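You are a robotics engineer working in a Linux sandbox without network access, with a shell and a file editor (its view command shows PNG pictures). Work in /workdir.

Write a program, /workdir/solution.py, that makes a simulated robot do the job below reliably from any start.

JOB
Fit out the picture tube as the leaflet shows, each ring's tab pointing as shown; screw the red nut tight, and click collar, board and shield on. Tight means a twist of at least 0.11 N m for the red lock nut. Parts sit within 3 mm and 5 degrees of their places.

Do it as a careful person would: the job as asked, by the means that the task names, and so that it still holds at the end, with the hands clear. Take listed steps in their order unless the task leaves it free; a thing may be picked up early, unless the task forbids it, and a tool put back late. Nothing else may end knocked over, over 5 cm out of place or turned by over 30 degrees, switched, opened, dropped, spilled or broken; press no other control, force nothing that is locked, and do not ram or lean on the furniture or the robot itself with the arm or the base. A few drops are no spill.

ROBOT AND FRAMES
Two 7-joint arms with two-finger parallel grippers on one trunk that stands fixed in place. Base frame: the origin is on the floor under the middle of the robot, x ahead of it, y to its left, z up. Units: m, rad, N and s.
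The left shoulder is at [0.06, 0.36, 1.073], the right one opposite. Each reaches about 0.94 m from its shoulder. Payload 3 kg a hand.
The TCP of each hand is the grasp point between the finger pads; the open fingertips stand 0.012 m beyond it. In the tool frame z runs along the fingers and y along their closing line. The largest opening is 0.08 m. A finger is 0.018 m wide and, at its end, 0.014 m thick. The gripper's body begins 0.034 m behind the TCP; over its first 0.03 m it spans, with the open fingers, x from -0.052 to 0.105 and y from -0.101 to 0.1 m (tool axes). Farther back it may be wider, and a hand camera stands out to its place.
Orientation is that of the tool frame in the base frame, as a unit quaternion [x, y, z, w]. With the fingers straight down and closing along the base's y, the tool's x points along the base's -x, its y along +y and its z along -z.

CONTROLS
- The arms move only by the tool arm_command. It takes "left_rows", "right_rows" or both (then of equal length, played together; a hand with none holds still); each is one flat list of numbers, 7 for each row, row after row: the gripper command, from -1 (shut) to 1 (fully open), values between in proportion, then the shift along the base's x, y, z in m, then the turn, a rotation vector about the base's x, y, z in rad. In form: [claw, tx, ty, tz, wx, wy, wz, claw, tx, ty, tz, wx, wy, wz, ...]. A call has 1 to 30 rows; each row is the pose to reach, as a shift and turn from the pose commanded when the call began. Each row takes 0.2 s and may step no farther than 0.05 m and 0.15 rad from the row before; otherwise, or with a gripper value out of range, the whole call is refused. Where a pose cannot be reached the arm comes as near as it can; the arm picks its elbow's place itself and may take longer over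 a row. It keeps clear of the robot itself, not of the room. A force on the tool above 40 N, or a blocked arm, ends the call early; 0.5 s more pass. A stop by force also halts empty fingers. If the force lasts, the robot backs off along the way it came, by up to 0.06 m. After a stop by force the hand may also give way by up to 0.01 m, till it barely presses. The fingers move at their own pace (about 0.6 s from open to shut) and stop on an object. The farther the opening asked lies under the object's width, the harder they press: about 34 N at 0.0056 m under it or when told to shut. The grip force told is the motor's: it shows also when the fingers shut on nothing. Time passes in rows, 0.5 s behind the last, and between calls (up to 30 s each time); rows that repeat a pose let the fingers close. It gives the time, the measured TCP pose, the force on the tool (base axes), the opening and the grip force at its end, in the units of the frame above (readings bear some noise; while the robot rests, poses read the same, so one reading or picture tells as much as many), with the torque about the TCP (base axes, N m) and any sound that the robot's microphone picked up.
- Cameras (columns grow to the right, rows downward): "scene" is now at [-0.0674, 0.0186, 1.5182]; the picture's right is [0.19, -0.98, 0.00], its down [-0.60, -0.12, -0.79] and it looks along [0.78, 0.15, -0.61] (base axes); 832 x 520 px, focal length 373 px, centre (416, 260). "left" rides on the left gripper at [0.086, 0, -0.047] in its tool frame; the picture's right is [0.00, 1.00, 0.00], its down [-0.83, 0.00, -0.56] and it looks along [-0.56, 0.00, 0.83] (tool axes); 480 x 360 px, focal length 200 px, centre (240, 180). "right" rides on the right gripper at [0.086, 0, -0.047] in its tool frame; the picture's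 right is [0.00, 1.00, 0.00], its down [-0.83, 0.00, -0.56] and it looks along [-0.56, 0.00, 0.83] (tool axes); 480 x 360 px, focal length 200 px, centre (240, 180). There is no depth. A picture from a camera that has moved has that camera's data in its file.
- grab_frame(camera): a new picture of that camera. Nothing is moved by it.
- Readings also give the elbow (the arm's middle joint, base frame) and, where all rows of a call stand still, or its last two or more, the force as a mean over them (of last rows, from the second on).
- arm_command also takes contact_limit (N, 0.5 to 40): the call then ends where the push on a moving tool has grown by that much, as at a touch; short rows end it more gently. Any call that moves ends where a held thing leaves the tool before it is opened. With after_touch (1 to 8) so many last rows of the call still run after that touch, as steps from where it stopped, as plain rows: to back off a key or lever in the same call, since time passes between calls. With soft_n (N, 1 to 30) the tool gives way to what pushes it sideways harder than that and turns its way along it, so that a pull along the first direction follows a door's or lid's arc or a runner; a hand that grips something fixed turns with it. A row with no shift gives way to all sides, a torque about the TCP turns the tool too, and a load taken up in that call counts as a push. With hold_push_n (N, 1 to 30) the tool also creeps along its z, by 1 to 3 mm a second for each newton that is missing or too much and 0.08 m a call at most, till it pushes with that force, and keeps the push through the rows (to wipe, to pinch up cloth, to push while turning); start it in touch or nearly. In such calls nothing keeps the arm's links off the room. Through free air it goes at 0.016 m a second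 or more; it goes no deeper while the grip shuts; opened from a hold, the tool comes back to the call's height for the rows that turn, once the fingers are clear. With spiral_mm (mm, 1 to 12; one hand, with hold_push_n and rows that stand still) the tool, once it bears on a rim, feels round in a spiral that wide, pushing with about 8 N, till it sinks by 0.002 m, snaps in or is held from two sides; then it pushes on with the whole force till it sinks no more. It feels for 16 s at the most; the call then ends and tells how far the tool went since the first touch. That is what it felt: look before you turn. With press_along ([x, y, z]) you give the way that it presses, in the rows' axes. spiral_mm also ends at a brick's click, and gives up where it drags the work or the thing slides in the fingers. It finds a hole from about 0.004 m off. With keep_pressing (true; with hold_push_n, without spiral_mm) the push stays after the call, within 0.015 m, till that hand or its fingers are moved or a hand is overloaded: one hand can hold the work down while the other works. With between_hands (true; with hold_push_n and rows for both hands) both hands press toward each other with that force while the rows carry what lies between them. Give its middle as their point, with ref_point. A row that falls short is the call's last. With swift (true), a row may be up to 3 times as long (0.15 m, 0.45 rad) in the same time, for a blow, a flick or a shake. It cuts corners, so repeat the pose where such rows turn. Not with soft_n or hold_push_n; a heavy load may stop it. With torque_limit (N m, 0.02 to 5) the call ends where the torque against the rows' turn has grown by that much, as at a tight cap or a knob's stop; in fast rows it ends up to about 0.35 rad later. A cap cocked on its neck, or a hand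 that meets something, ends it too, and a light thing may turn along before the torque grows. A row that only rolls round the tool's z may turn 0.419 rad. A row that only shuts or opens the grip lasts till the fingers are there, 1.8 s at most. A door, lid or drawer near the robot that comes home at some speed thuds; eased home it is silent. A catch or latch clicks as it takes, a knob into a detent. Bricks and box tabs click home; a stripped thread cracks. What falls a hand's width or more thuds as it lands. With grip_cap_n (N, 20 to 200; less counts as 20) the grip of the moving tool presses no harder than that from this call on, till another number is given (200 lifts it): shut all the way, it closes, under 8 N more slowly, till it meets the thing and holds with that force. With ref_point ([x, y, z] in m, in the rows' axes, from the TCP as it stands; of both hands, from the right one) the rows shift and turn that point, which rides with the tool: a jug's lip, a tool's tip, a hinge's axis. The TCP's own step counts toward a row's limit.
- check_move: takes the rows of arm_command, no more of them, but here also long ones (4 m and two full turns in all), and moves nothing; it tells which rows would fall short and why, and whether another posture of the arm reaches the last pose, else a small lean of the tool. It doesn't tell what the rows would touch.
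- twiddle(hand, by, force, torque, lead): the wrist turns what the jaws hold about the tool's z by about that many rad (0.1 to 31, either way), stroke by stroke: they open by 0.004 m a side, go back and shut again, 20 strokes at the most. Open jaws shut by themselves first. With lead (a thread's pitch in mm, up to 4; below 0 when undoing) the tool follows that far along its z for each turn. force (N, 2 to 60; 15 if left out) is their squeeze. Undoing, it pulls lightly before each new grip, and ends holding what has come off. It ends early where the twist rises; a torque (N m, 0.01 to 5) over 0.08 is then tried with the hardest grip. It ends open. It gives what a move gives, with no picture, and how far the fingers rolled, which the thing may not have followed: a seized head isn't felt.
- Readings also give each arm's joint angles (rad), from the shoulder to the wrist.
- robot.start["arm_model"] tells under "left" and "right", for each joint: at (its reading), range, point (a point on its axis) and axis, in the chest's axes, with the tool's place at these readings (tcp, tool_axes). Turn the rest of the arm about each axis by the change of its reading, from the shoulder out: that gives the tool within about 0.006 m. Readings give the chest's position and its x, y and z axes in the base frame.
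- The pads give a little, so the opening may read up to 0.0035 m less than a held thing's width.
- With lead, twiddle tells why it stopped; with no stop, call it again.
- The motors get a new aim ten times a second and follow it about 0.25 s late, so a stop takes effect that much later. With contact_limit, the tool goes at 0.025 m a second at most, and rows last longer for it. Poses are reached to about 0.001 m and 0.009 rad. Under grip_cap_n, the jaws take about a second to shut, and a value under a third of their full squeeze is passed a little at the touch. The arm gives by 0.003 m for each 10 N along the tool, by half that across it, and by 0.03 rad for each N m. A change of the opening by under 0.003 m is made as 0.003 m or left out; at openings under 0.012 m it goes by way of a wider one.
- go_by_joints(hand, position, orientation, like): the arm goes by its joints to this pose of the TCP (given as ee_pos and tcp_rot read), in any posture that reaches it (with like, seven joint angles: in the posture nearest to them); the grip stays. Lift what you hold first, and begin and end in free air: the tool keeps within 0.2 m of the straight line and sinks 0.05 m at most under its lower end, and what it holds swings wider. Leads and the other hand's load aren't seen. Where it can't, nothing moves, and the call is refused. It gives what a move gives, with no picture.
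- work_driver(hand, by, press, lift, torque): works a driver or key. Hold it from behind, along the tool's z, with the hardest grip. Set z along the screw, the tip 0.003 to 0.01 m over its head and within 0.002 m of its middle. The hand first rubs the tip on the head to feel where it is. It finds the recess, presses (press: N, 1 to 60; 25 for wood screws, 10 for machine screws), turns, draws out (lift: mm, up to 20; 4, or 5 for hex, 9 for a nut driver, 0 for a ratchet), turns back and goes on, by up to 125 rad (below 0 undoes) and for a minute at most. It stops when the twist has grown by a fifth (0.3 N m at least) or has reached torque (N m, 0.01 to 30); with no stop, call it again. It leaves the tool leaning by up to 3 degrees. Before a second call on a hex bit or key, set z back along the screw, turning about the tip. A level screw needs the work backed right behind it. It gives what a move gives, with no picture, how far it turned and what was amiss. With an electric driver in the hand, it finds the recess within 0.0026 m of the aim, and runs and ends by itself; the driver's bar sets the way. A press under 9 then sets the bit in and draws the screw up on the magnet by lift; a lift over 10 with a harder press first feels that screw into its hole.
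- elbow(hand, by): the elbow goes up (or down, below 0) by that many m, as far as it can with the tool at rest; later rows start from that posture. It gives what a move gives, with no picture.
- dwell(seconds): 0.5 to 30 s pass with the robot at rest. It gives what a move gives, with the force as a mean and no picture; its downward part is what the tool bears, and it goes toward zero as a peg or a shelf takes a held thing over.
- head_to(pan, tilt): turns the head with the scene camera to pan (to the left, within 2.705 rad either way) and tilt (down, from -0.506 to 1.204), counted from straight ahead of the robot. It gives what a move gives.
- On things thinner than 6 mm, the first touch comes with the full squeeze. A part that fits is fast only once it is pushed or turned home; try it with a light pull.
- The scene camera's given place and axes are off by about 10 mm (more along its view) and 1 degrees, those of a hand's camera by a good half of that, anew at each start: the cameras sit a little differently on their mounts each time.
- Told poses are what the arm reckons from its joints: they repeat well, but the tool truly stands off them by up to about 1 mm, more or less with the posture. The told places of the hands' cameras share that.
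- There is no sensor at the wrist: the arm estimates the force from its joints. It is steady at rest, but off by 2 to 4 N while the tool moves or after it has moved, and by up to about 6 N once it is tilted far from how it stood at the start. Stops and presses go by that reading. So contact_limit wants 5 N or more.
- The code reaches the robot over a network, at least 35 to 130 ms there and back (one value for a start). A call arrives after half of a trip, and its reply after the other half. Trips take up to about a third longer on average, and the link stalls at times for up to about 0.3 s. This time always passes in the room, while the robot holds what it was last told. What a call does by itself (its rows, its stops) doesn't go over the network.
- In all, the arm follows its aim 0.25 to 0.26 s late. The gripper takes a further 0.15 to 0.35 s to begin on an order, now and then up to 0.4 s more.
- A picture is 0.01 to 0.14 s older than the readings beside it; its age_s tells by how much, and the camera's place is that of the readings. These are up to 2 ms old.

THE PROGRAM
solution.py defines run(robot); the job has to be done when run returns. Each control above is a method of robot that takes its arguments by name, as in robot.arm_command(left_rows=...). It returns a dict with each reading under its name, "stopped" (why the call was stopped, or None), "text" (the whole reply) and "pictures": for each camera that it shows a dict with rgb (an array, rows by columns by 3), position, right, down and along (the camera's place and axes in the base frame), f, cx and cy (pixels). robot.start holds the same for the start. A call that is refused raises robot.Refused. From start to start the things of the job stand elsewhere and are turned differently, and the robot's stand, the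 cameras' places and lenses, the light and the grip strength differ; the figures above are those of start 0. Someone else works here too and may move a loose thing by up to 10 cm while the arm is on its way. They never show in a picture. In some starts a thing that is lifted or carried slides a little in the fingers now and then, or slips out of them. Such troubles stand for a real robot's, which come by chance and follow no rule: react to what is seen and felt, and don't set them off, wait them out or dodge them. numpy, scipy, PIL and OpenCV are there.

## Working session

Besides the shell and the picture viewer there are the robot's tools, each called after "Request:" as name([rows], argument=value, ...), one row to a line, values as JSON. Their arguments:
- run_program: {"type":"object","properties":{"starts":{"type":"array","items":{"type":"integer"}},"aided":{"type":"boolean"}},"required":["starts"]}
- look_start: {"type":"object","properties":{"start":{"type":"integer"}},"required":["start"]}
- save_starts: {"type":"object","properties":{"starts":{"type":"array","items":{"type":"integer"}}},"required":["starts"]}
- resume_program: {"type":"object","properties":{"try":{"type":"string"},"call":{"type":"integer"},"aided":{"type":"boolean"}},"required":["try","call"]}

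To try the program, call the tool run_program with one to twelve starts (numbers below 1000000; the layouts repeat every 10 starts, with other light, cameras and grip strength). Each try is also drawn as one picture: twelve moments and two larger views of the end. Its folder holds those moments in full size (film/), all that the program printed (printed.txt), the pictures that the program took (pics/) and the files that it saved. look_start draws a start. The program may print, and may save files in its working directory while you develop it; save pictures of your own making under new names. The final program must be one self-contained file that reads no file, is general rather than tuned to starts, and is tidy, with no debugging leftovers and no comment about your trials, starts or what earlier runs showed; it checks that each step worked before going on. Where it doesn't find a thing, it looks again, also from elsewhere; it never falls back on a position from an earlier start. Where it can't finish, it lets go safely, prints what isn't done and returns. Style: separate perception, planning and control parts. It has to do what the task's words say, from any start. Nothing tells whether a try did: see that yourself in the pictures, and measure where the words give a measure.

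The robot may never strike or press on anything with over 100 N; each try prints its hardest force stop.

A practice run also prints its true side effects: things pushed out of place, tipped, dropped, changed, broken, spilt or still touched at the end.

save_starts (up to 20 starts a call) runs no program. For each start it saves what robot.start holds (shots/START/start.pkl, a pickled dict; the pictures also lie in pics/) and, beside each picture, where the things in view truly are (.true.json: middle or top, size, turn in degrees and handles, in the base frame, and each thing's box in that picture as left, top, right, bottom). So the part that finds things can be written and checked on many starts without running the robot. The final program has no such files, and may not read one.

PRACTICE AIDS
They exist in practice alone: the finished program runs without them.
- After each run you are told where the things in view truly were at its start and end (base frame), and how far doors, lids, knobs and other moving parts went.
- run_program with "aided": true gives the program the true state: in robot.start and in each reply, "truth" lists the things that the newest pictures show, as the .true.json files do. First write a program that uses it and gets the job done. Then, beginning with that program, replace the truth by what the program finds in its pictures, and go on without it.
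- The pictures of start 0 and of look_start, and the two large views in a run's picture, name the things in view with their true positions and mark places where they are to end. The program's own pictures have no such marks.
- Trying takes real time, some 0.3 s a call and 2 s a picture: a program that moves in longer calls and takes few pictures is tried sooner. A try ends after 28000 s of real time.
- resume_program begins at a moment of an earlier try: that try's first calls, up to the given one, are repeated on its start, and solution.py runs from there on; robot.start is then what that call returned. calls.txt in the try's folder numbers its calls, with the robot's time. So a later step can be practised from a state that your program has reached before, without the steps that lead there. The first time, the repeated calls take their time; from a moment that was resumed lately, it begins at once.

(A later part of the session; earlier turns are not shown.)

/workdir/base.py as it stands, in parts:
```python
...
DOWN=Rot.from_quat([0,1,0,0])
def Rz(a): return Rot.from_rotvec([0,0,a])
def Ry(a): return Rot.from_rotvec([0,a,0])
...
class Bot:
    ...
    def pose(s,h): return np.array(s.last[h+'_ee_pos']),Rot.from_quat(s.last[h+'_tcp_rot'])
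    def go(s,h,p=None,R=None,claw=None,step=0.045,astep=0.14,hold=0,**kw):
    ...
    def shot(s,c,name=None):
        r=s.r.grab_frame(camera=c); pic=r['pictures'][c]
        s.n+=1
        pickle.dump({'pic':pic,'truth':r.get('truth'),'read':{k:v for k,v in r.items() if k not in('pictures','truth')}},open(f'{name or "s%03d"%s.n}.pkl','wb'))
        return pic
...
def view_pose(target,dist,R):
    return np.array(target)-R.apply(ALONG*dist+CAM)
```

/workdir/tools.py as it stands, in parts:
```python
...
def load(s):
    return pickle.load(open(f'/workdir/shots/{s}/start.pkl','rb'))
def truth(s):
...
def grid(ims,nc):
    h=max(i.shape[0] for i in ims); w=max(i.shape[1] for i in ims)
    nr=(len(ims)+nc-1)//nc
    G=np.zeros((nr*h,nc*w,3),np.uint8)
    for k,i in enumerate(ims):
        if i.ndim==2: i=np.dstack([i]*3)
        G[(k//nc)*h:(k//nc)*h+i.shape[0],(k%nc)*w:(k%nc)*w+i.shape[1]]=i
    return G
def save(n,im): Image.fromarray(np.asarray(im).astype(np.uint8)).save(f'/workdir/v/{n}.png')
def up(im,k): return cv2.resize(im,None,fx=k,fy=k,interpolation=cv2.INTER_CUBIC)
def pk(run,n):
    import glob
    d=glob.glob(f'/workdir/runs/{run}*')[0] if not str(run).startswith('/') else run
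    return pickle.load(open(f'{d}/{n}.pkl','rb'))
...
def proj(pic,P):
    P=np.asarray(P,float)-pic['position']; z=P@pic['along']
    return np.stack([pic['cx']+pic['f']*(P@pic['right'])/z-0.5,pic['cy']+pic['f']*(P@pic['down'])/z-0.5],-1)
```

View /workdir/v/a.png

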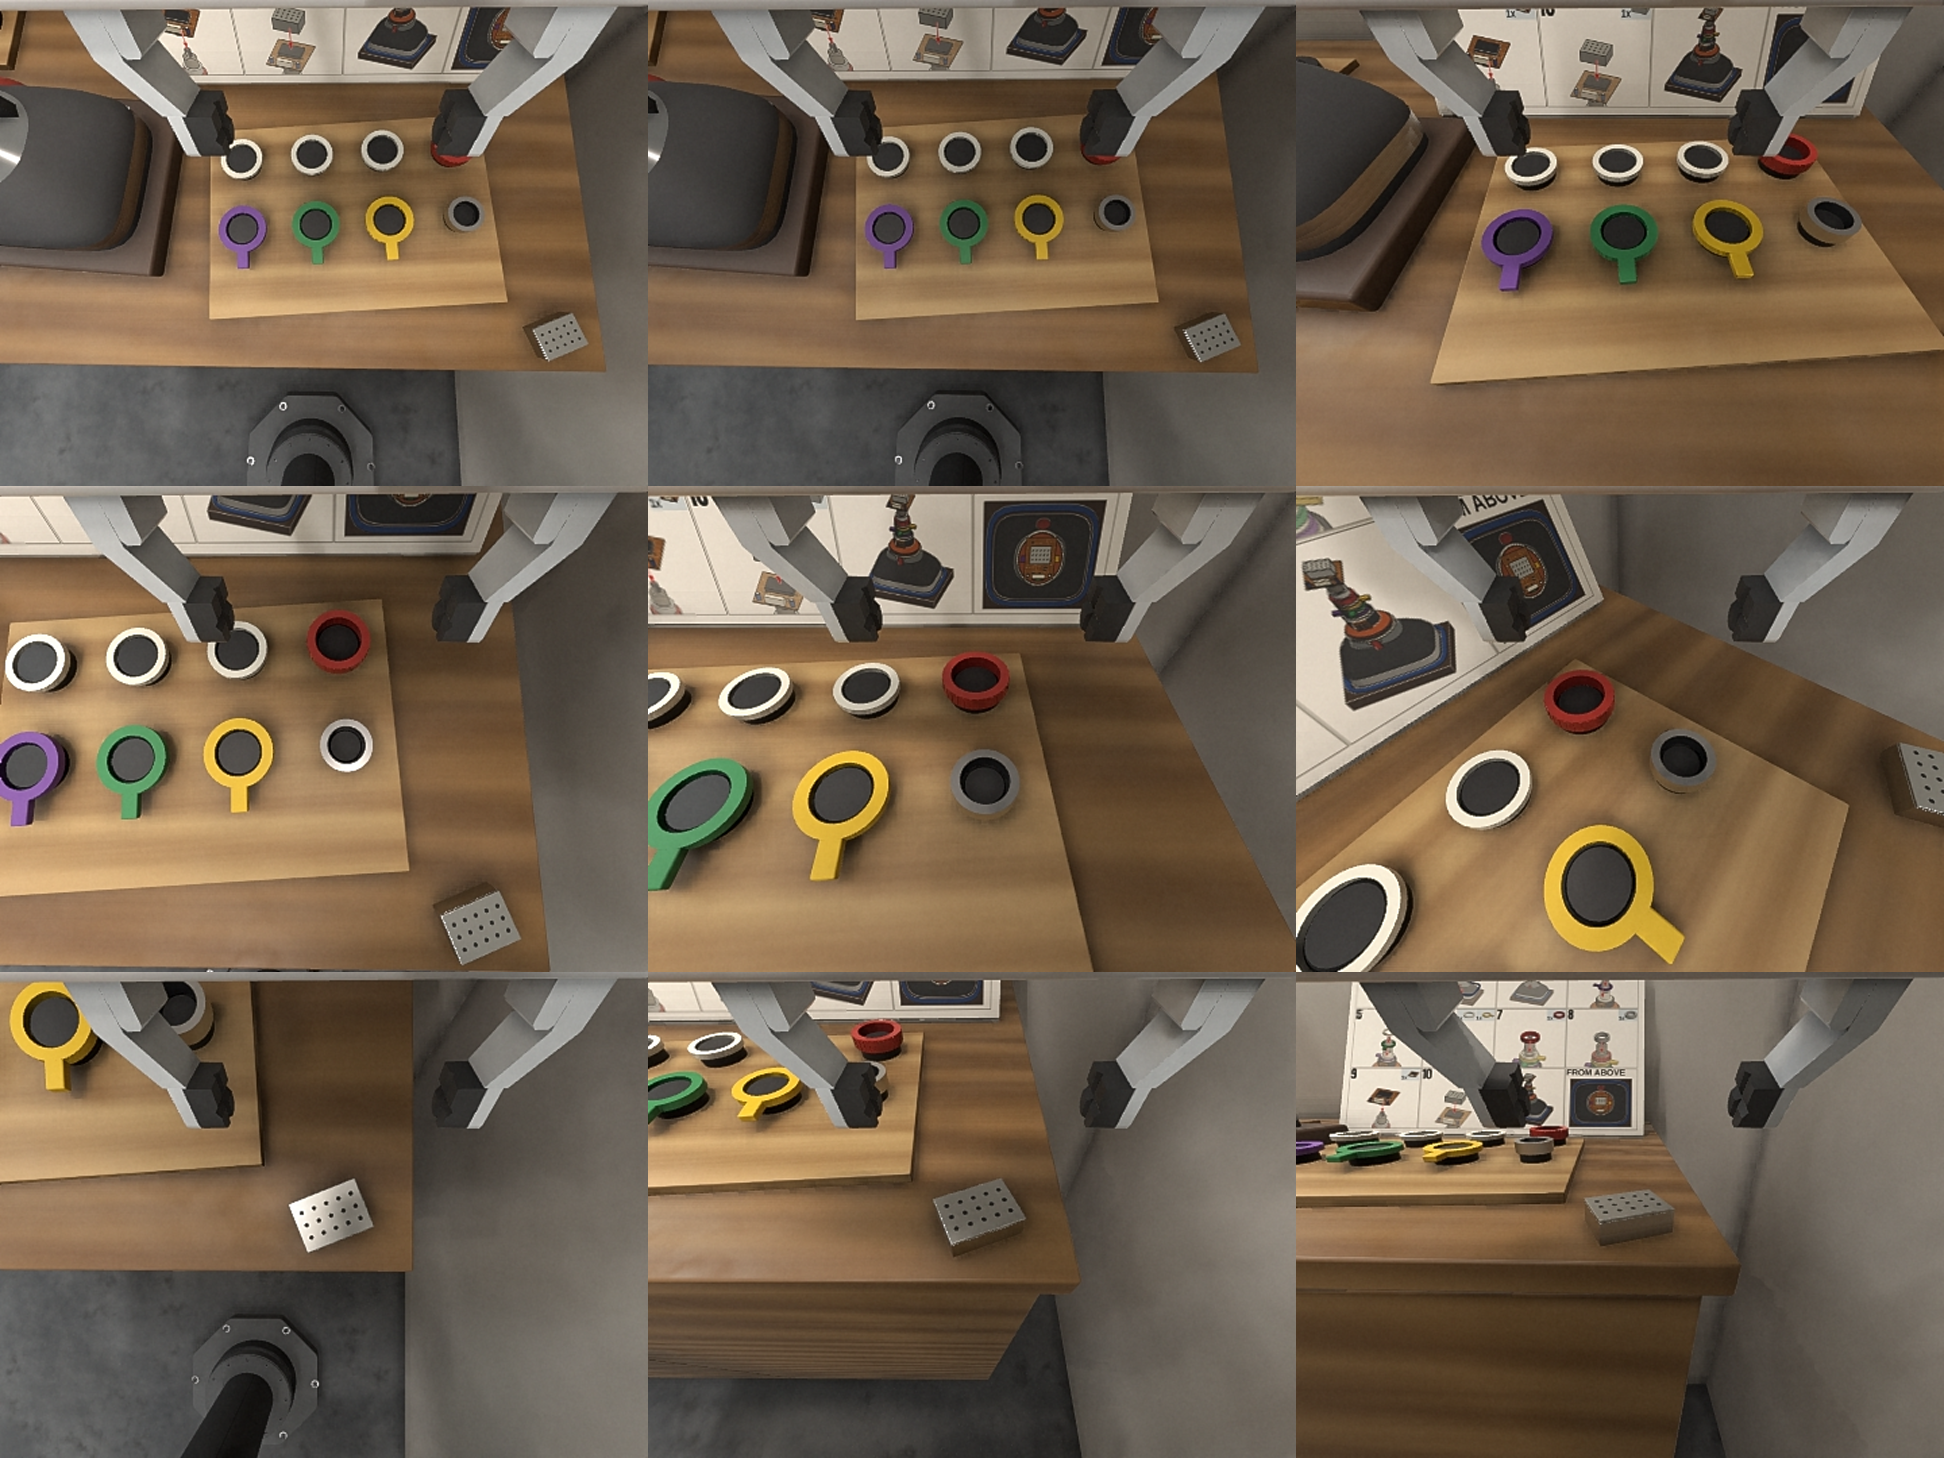

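View /workdir/v/b.png

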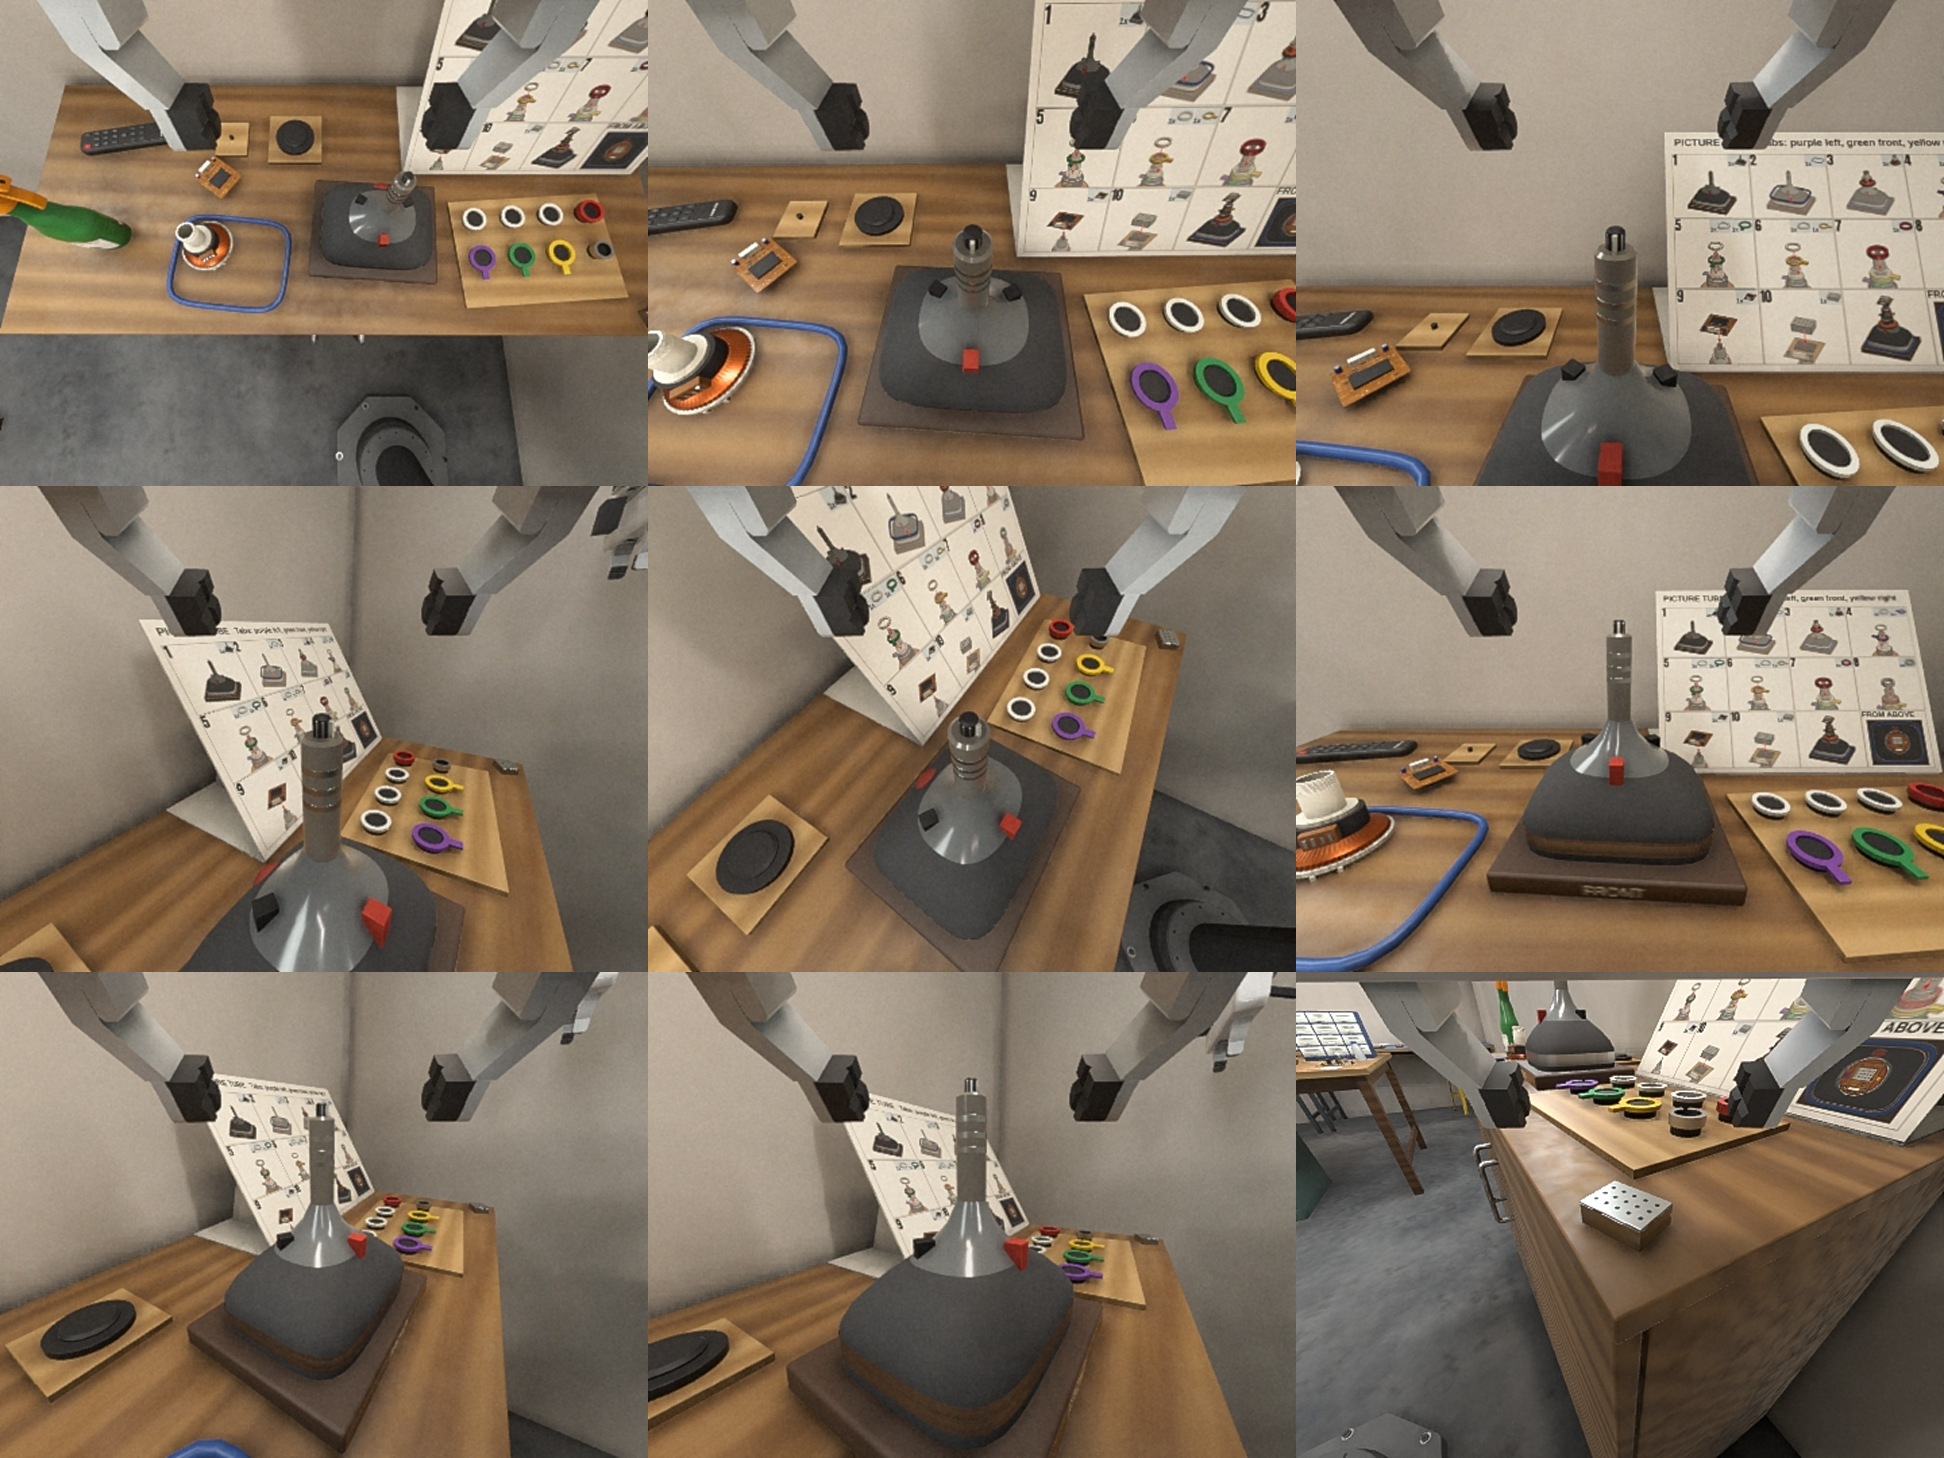

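View /workdir/v/c.png

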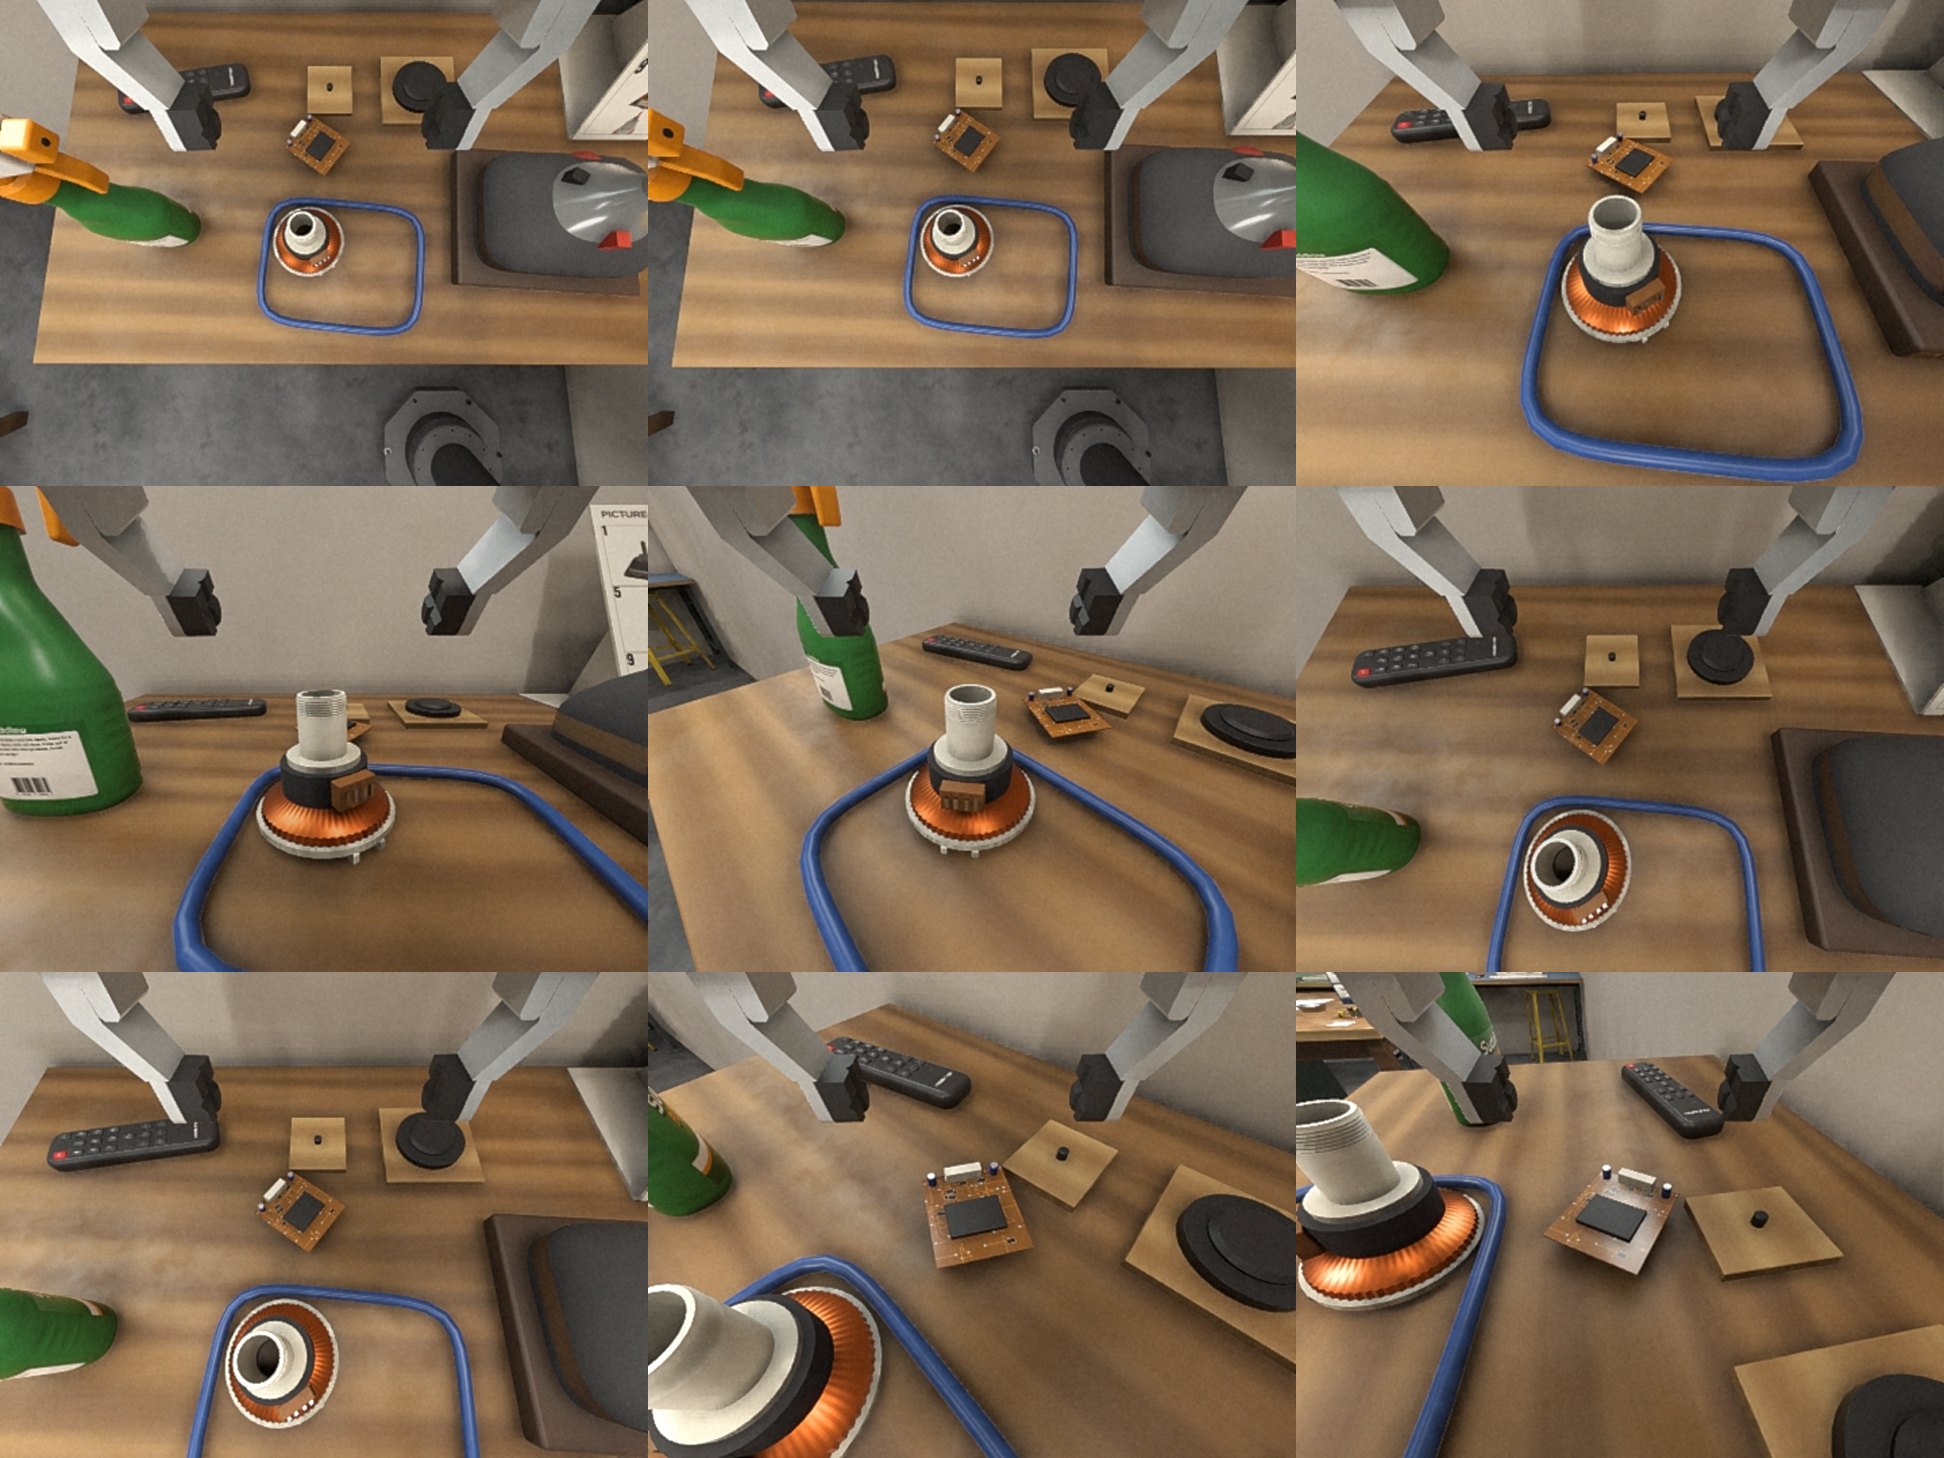

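```bash
cd /workdir
cat > kin.py <<'E'
import numpy as np
from scipy.spatial.transform import Rotation as Rot
def fk(m,q,chest=np.array([0,0,1.073])):
    R=np.eye(3); t=np.zeros(3); pts=[]; axs=[]
    for a,p,d in zip(m['axis'],m['point'],np.array(q)-m['at']):
        a=np.array(a)/np.linalg.norm(a); p=np.array(p)
        pts.append(R@p+t+chest); axs.append(R@a)
        Q=Rot.from_rotvec(a*d).as_matrix()
        t=t+R@(p-Q@p); R=R@Q
    return R@m['tcp']+t+chest, R@np.array(m['tool_axes']).T, np.array(pts), np.array(axs)
E
python3 -c "
from tools import *; from kin import *
import glob
M=load(1)['arm_model']
for f in sorted(glob.glob('runs/004_start1/*.pkl')):
    r=pickle.load(open(f,'rb'))['read']
    h='right' if f.split('/')[-1][0] in 'lrns' else 'left'
    q=r[h+'_joint angles']
    p,R,pts,ax=fk(M[h],q)
    print(f.split('/')[-1][:-4].ljust(9),h[0],np.round(q,2),'err',np.round(1000*(p-r[h+'_ee_pos']),1),round((Rot.from_matrix(R)*Rot.from_quat(r[h+'_tcp_rot']).inv()).magnitude(),4),'wrist',round(np.linalg.norm(pts[4]-pts[0]),4))
"

```

```text
Traceback (most recent call last):
  File "<string>", line 8, in <module>
    q=r[h+'_joint angles']
      ~^^^^^^^^^^^^^^^^^^^
KeyError: 'left_joint angles'
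```

```bash
cd /workdir; python3 -c "
from tools import *
d=pk('004','yoke2'); print(d['read']); print(d['truth']); print({k:v for k,v in d['pic'].items() if k!='rgb'})
"
```

```text
{'stopped': None, 'text': 'taken', 'taken': ''}
[{'name': 'picture tube', 'centre': [0.728, 0.195, 0.968], 'size': [0.212, 0.172, 0.216], 'yaw': -94.0, 'tilt': 0, 'foot_top_z': [0.86, 1.076]}, {'name': 'blue degaussing coil', 'centre': [0.674, 0.44, 0.865], 'size': [0.206, 0.165, 0.014], 'yaw': 84.0, 'tilt': 0, 'foot_top_z': [0.858, 0.872]}, {'name': 'deflection yoke', 'centre': [0.704, 0.483, 0.898], 'size': [0.085, 0.086, 0.082], 'yaw': -58.0, 'tilt': 4, 'foot_top_z': [0.854, 0.942]}, {'name': 'purple magnet ring', 'centre': [0.672, 0.016, 0.878], 'size': [0.042, 0.057, 0.004], 'yaw': -86.0, 'tilt': 0, 'foot_top_z': [0.876, 0.88]}, {'name': 'white spacer', 'centre': [0.747, 0.021, 0.878], 'size': [0.038, 0.038, 0.004], 'yaw': -86.0, 'tilt': 0, 'foot_top_z': [0.876, 0.88]}, {'name': 'green magnet ring', 'centre': [0.677, -0.051, 0.878], 'size': [0.042, 0.057, 0.004], 'yaw': -86.0, 'tilt': 0, 'foot_top_z': [0.876, 0.88]}, {'name': 'white spacer', 'centre': [0.752, -0.045, 0.878], 'size': [0.038, 0.038, 0.004], 'yaw': -86.0, 'tilt': 0, 'foot_top_z': [0.876, 0.88]}, {'name': 'yellow magnet ring', 'centre': [0.681, -0.117, 0.878], 'size': [0.042, 0.057, 0.004], 'yaw': -86.0, 'tilt': 0, 'foot_top_z': [0.876, 0.88]}, {'name': 'white spacer', 'centre': [0.756, -0.112, 0.878], 'size': [0.038, 0.038, 0.004], 'yaw': -86.0, 'tilt': 0, 'foot_top_z': [0.876, 0.88]}, {'name': 'red lock nut', 'centre': [0.761, -0.179, 0.88], 'size': [0.039, 0.039, 0.009], 'yaw': 4.0, 'tilt': 0, 'foot_top_z': [0.876, 0.885]}, {'name': 'steel neck collar', 'centre': [0.693, -0.183, 0.88], 'size': [0.031, 0.031, 0.009], 'yaw':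 4.0, 'tilt': 0, 'foot_top_z': [0.876, 0.885]}, {'name': 'brown neck board', 'centre': [0.827, 0.472, 0.871], 'size': [0.056, 0.066, 0.023], 'yaw': 143.0, 'tilt': 0, 'foot_top_z': [0.86, 0.883]}, {'name': 'tin shield', 'centre': [0.588, -0.262, 0.867], 'size': [0.038, 0.028, 0.014], 'yaw': -68.0, 'tilt': 0, 'foot_top_z': [0.86, 0.873]}, {'name': 'small spray bottle trigger', 'centre': [0.72, 0.619, 1.04], 'handles': [[0.72, 0.613, 1.035]], 'moves': 'turns', 'axis': [1.0, 0.0, 0.0], 'pivot': [0.72, 0.624, 1.063], 'now': -0.0, 'shut_open': [0.0, 20.0]}, {'name': 'small spray bottle', 'centre': [0.72, 0.65, 0.972], 'size': [0.099, 0.052, 0.225], 'yaw': 90.0, 'tilt': 0, 'foot_top_z': [0.86, 1.085]}, {'name': 'board rest', 'centre': [0.91, 0.455, 0.868], 'size': [0.06, 0.07, 0.016], 'yaw': -90.0, 'tilt': 0, 'foot_top_z': [0.86, 0.876]}]
{'position': array([0.6213, 0.4828, 1.0446]), 'right': array([0.0059, 1.    , 0.005 ]), 'down': array([ 0.83  , -0.0077,  0.5577]), 'along': array([ 0.5577,  0.0009, -0.83  ]), 'f': 200.1, 'cx': 240.0, 'cy': 180.0, 'age_s': 0.029}
```

```bash
cd /workdir; sed -i "s/'read':{k:v for k,v in r.items() if k not in('pictures','truth')}/'read':{k:v for k,v in s.last.items() if k not in('pictures','truth')}/" base.py
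cat > exp.py <<'E'
def run(robot):
    b=Bot(robot)
    def chk(h,p,R):
        p0,R0=b.pose(h)
        r=robot.check_move(**{h+'_rows':[1.,*map(float,np.array(p)-p0),*map(float,(R*R0.inv()).as_rotvec())]})
        print('CHK',p,{k:v for k,v in r.items() if k not in ('truth',)})
    chk('left',[0.728,0.195,1.165],DOWN)
    chk('left',[0.80,0.195,1.165],DOWN)
    chk('left',[0.95,0.195,0.9],DOWN)
    chk('left',[0.6,0.195,1.2],Rz(3.0)*DOWN)
    chk('left',[0.6,0.195,1.2],Rz(-3.0)*DOWN)
    # photos of the left hand
    b.go('left',[0.5,0.1,1.2],DOWN)
    Rs=Rz(np.radians(90))*Ry(-np.radians(56))*DOWN
    b.go('right',view_pose([0.5,0.1,1.25],0.28,Rs),Rs); b.shot('right','h0')
    b.go('left',[0.5,0.1,1.2],Rz(-np.pi/2)*DOWN); b.shot('right','h1')
    b.go('left',[0.5,0.1,1.2],Rz(0)*DOWN)
    b.go('left',[0.5,0.1,1.2],Rz(np.pi/2)*DOWN); b.shot('right','h2')
    b.go('left',[0.5,0.1,1.2],Rz(np.pi/2)*DOWN,claw=-1,hold=4); b.shot('right','h3'); b.shot('left','f0')
    b.go('left',[0.5,0.1,1.2],Rz(np.pi/2)*DOWN,claw=0,hold=4); b.shot('right','h4'); b.shot('left','f1')
    b.go('left',[0.5,0.1,1.2],DOWN,claw=1); b.shot('left','f2')
    b.go('right',[0.5,-0.35,1.2],DOWN)
    # palm probing
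    for dx in (0,0.015,0.02,0.025,0.03,0.035,0.04,0.05,-0.02,-0.03,-0.04):
        b.go('left',[0.728-dx,0.195,1.06],DOWN)
        r=b.go('left',[0.728-dx,0.195,1.0],DOWN,contact_limit=6,step=0.004)
        print('   PALM',dx,1.076-r['left_ee_pos'][2],r['stopped'])
        if dx==0: print(r['text'])
        b.go('left',[0.728-dx,0.195,1.06],DOWN)
    b.go('left',[0.7,0.3,1.15],DOWN)
    # reach
    for z,tilt in ((1.165,0),(1.0,0),(1.0,30)):
        R=Ry(-np.radians(tilt))*DOWN
        b.go('left',[0.7,0.36,z],R)
        r=b.go('left',[1.0,0.36,z],R,step=0.01)
        print(r['left_ee_pos'],r['left_joint angles'],r['left_elbow'],r['text'][-300:])
E
cat base.py exp.py > solution.py
```

```text
(no output)
```

Request:
run_program(starts=[1], aided=true)

```text
start 1: the program ran to its end; ended at 94 s after 64 calls; force stops 0; side effects: none; picture: runs/005_start1/film.png
truly, at the start (base frame, m): picture tube middle [0.728, 0.195, 0.968], turned -94.0 degrees; blue degaussing coil middle [0.674, 0.44, 0.865], turned 84.0 degrees; deflection yoke middle [0.704, 0.483, 0.898], turned -58.0 degrees; purple magnet ring middle [0.672, 0.016, 0.878], turned -86.0 degrees; white spacer middle [0.747, 0.021, 0.878], turned -86.0 degrees; green magnet ring middle [0.677, -0.051, 0.878], turned -86.0 degrees; white spacer middle [0.752, -0.045, 0.878], turned -86.0 degrees; yellow magnet ring middle [0.681, -0.117, 0.878], turned -86.0 degrees; white spacer middle [0.756, -0.112, 0.878], turned -86.0 degrees; red lock nut middle [0.761, -0.179, 0.88], turned 4.0 degrees; steel neck collar middle [0.693, -0.183, 0.88], turned 4.0 degrees; brown neck board middle [0.827, 0.472, 0.871], turned 143.0 degrees; tin shield middle [0.588, -0.262, 0.867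], turned -68.0 degrees; ring board middle [0.699, -0.082, 0.869], turned -86.0 degrees; leaflet middle [0.936, -0.075, 0.993], turned -90.0 degrees
truly, at the end (base frame, m): picture tube middle [0.728, 0.195, 0.968], turned -94.0 degrees; blue degaussing coil middle [0.674, 0.44, 0.865], turned 84.0 degrees; deflection yoke middle [0.704, 0.483, 0.898], turned -58.0 degrees; purple magnet ring middle [0.672, 0.016, 0.878], turned -86.0 degrees; white spacer middle [0.747, 0.021, 0.878], turned -86.0 degrees; green magnet ring middle [0.677, -0.051, 0.878], turned -86.0 degrees; white spacer middle [0.752, -0.045, 0.878], turned -86.0 degrees; yellow magnet ring middle [0.681, -0.117, 0.878], turned -86.0 degrees; white spacer middle [0.756, -0.112, 0.878], turned -86.0 degrees; red lock nut middle [0.761, -0.179, 0.88], turned 4.0 degrees; steel neck collar middle [0.693, -0.183, 0.88], turned 4.0 degrees; brown neck board middle [0.827, 0.472, 0.871], turned 143.0 degrees; tin shield middle [0.588, -0.262, 0.867], turned -68.0 degrees; yoke rest middle [0.91, 0.335, 0.87], turned -90.0 degrees; board rest middle [0.91, 0.455, 0.868], turned -90.0 degrees; remote control middle [0.91, 0.65, 0.869], turned 10.0 degrees
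truly, parts that move: small spray bottle trigger turns from 0 (shut) to 20 (open) degrees: -0 at the start, -0 to -0 on the way, -0 at the end
eft go [0.758 0.195 1.06 ] err [ 0.0001 -0.0005 -0.0001] 0.005 None [0.4, 0.0, 1.6] 0.08 []
left go [0.758 0.195 1.   ] err [ 0.0001  0.0005 -0.0005] 0.004 None [0.2, 1.2, 0.4] 0.08 []
   PALM -0.03 0.07650000000000001 None
left go [0.758 0.195 1.06 ] err [ 0.0004 -0.0011  0.0001] 0.005 None [1.4, 1.0, -0.2] 0.08 []
left go [0.768 0.195 1.06 ] err [-0.0004  0.0012  0.0005] 0.006 None [-0.8, 0.3, 0.9] 0.08 []
left go [0.768 0.195 1.   ] err [-0.0001 -0.0004 -0.0002] 0.005 None [0.3, -0.2, 0.9] 0.08 []
   PALM -0.04 0.07620000000000005 None
left go [0.768 0.195 1.06 ] err [-0.0002 -0.0003  0.0007] 0.004 None [2.3, -0.8, -0.6] 0.08 []
left go [0.7  0.3  1.15] err [ 0.0003  0.0004 -0.0006] 0.006 None [-1.0, 0.1, 0.2] 0.08 []
left go [0.7   0.36  1.165] err [ 0.     -0.0006  0.0003] 0.007 None [0.3, -1.4, 0.1] 0.08 []
left go [1.    0.36  1.165] err [-1.972e-01  2.000e-04 -1.000e-04] 0.007 None [-0.2, 1.3, -0.1] 0.08 []
[0.8028, 0.3602, 1.1649] [-0.005, 0.88, 0.021, 0.482, -0.021, 1.778, 0.002] [0.3561, 0.36, 1.2112] oint angles: [-0.108, -0.386, 0.108, 2.142, 0.042, 1.381, -0.01]
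right_elbow: [0.018, -0.347, 1.3971]
left joints allow a turn about the tool's z of: [3.665, -2.094]
chest position: [0.0001, -0.0001, 1.073]
chest axes: [[1.0, 0.0, 0.0], [0.0, 1.0, 0.0], [0.0, 0.0, 1.0]]
head pan, tilt: [0.11, 0.634]
left go [0.7  0.36 1.  ] err [-0.0005  0.0002  0.    ] 0.004 None [0.4, 0.0, -1.7] 0.08 []
left go [1.   0.36 1.  ] err [-1.452e-01  1.000e-04  1.000e-04] 0.004 None [1.5, 0.2, -0.7] 0.08 []
[0.8548, 0.3601, 1.0001] [-0.009, 1.119, 0.028, 0.485, -0.021, 1.539, 0.002] [0.3799, 0.361, 1.1372] oint angles: [-0.108, -0.386, 0.108, 2.142, 0.042, 1.381, -0.01]
right_elbow: [0.018, -0.347, 1.3971]
left joints allow a turn about the tool's z of: [3.665, -2.094]
chest position: [0.0001, -0.0001, 1.073]
chest axes: [[1.0, 0.0, 0.0], [0.0, 1.0, 0.0], [0.0, 0.0, 1.0]]
head pan, tilt: [0.11, 0.634]
left go [0.7  0.36 1.  ] err [ 0.0018 -0.0004 -0.0006] 0.006 None [2.3, 2.0, 1.3] 0.08 []
left go [1.   0.36 1.  ] err [-0.0438 -0.0005 -0.0007] 0.006 None [3.4, 3.5, 1.4] 0.08 []
[0.9562, 0.3595, 0.9993] [-0.007, 1.215, 0.03, 0.494, -0.033, 0.911, 0.014] [0.385, 0.36, 1.106] gles: [-0.106, -0.386, 0.108, 2.142, 0.042, 1.381, -0.01]
right_elbow: [0.018, -0.347, 1.3971]
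left joints allow a turn about the tool's z of: [3.665, -2.094]
chest position: [0.0002, -0.0001, 1.073]
chest axes: [[1.0, 0.0, -0.0001], [0.0, 1.0, 0.0], [0.0001, 0.0, 1.0]]
head pan, tilt: [0.11, 0.634]
```

```bash
cd /workdir; grep -v "^left go\|^right_\|^chest" runs/005_start1/printed.txt; python3 -c "
from tools import *
def g(n): return up(pk('005',n)['pic']['rgb'][::-1,::-1],1.35)
save('a',grid([g(n) for n in ['h0','h1','h2','h3','f0','f1']],3))"
```

```text
CHK [0.728, 0.195, 1.165] {'stopped': None, 'text': 'every row is in reach', 'every row is in reach': '', 'pictures': {}}
CHK [0.8, 0.195, 1.165] {'stopped': None, 'text': 'left hand would fall short: row 1 (row 1: the arm is stretched; short by 0.015 m and 0.0 rad; no clear posture reaches the last pose from here; it does with the tool turned by [0.0, -0.524, 0.0] rad about the base axes)', 'left hand would fall short': 'row 1 (row 1: the arm is stretched; short by 0.015 m and 0.0 rad; no clear posture reaches the last pose from here; it does with the tool turned by [0.0, -0.524, 0.0] rad about the base axes)', 'pictures': {}}
CHK [0.95, 0.195, 0.9] {'stopped': None, 'text': 'left hand would fall short: row 1 (row 1: the arm is stretched; short by 0.122 m and 0.0 rad; no clear posture reaches the last pose from here)', 'left hand would fall short': 'row 1 (row 1: the arm is stretched; short by 0.122 m and 0.0 rad; no clear posture reaches the last pose from here)', 'pictures': {}}
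CHK [0.6, 0.195, 1.2] {'stopped': None, 'text': 'left hand would fall short: row 1 (row 1: joint 7 at its end (1 is at the shoulder); short by 0.011 m and 0.419 rad; another posture of the arm reaches the last pose)', 'left hand would fall short': 'row 1 (row 1: joint 7 at its end (1 is at the shoulder); short by 0.011 m and 0.419 rad; another posture of the arm reaches the last pose)', 'pictures': {}}
CHK [0.6, 0.195, 1.2] {'stopped': None, 'text': 'every row is in reach', 'every row is in reach': '', 'pictures': {}}
right go [ 0.5    -0.0929  1.2939] err [-0.0001  0.0001 -0.0001] 0.006 None [3.9, 0.0, -2.2] 0.08 []
right go [ 0.5  -0.35  1.2 ] err [-0.0001 -0.0001 -0.0004] 0.009 None [-2.1, -0.5, 0.6] 0.08 []
   PALM 0 0.03390000000000004 stopped in row 7 (left hand): the force on the tool changed by as much as was asked; the commanded pose now lies on the row's line, as far along as the tool got
time: 28.1
left_ee_pos: [0.7277, 0.1945, 1.0421]
left_tcp_rot: [0.002, 1.0, 0.003, -0.002]
left_contact_force: [0.4, -0.6, 1.0]
left_moment: [-0.07, 0.03, 0.28]
left_finger_gap: 0.08
left_grip_force: 0.1
left_joint angles: [0.155, 0.463, 0.11, 1.501, -0.058, 1.185, 0.274]
left_elbow: [0.2699, 0.318, 1.3191]
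left joints allow a turn about the tool's z of: [4.189, -1.92]
head pan, tilt: [0.11, 0.634]
stopped in row 7 (left hand): the force on the tool changed by as much as was asked; the commanded pose now lies on the row's line, as far along as the tool got
   PALM 0.015 0.03390000000000004 stopped in row 7 (left hand): the force on the tool changed by as much as was asked; the commanded pose now lies on the row's line, as far along as the tool got
   PALM 0.02 0.03530000000000011 stopped in row 7 (left hand): the force on the tool changed by as much as was asked; the commanded pose now lies on the row's line, as far along as the tool got
   PALM 0.025 0.04269999999999996 stopped in row 9 (left hand): the force on the tool changed by as much as was asked; the commanded pose now lies on the row's line, as far along as the tool got
   PALM 0.03 0.04510000000000014 stopped in row 10 (left hand): the force on the tool changed by as much as was asked; the commanded pose now lies on the row's line, as far along as the tool got
   PALM 0.035 0.04480000000000017 stopped in row 10 (left hand): the force on the tool changed by as much as was asked; the commanded pose now lies on the row's line, as far along as the tool got
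   PALM 0.04 0.04500000000000015 stopped in row 9 (left hand): the force on the tool changed by as much as was asked; the commanded pose now lies on the row's line, as far along as the tool got
   PALM 0.05 0.04480000000000017 stopped in row 9 (left hand): the force on the tool changed by as much as was asked; the commanded pose now lies on the row's line, as far along as the tool got
   PALM -0.02 0.03620000000000001 stopped in row 7 (left hand): the force on the tool changed by as much as was asked; the commanded pose now lies on the row's line, as far along as the tool got
   PALM -0.03 0.07650000000000001 None
   PALM -0.04 0.07620000000000005 None
[0.8028, 0.3602, 1.1649] [-0.005, 0.88, 0.021, 0.482, -0.021, 1.778, 0.002] [0.3561, 0.36, 1.2112] oint angles: [-0.108, -0.386, 0.108, 2.142, 0.042, 1.381, -0.01]
left joints allow a turn about the tool's z of: [3.665, -2.094]
head pan, tilt: [0.11, 0.634]
[0.8548, 0.3601, 1.0001] [-0.009, 1.119, 0.028, 0.485, -0.021, 1.539, 0.002] [0.3799, 0.361, 1.1372] oint angles: [-0.108, -0.386, 0.108, 2.142, 0.042, 1.381, -0.01]
left joints allow a turn about the tool's z of: [3.665, -2.094]
head pan, tilt: [0.11, 0.634]
[0.9562, 0.3595, 0.9993] [-0.007, 1.215, 0.03, 0.494, -0.033, 0.911, 0.014] [0.385, 0.36, 1.106] gles: [-0.106, -0.386, 0.108, 2.142, 0.042, 1.381, -0.01]
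left joints allow a turn about the tool's z of: [3.665, -2.094]
head pan, tilt: [0.11, 0.634]
```

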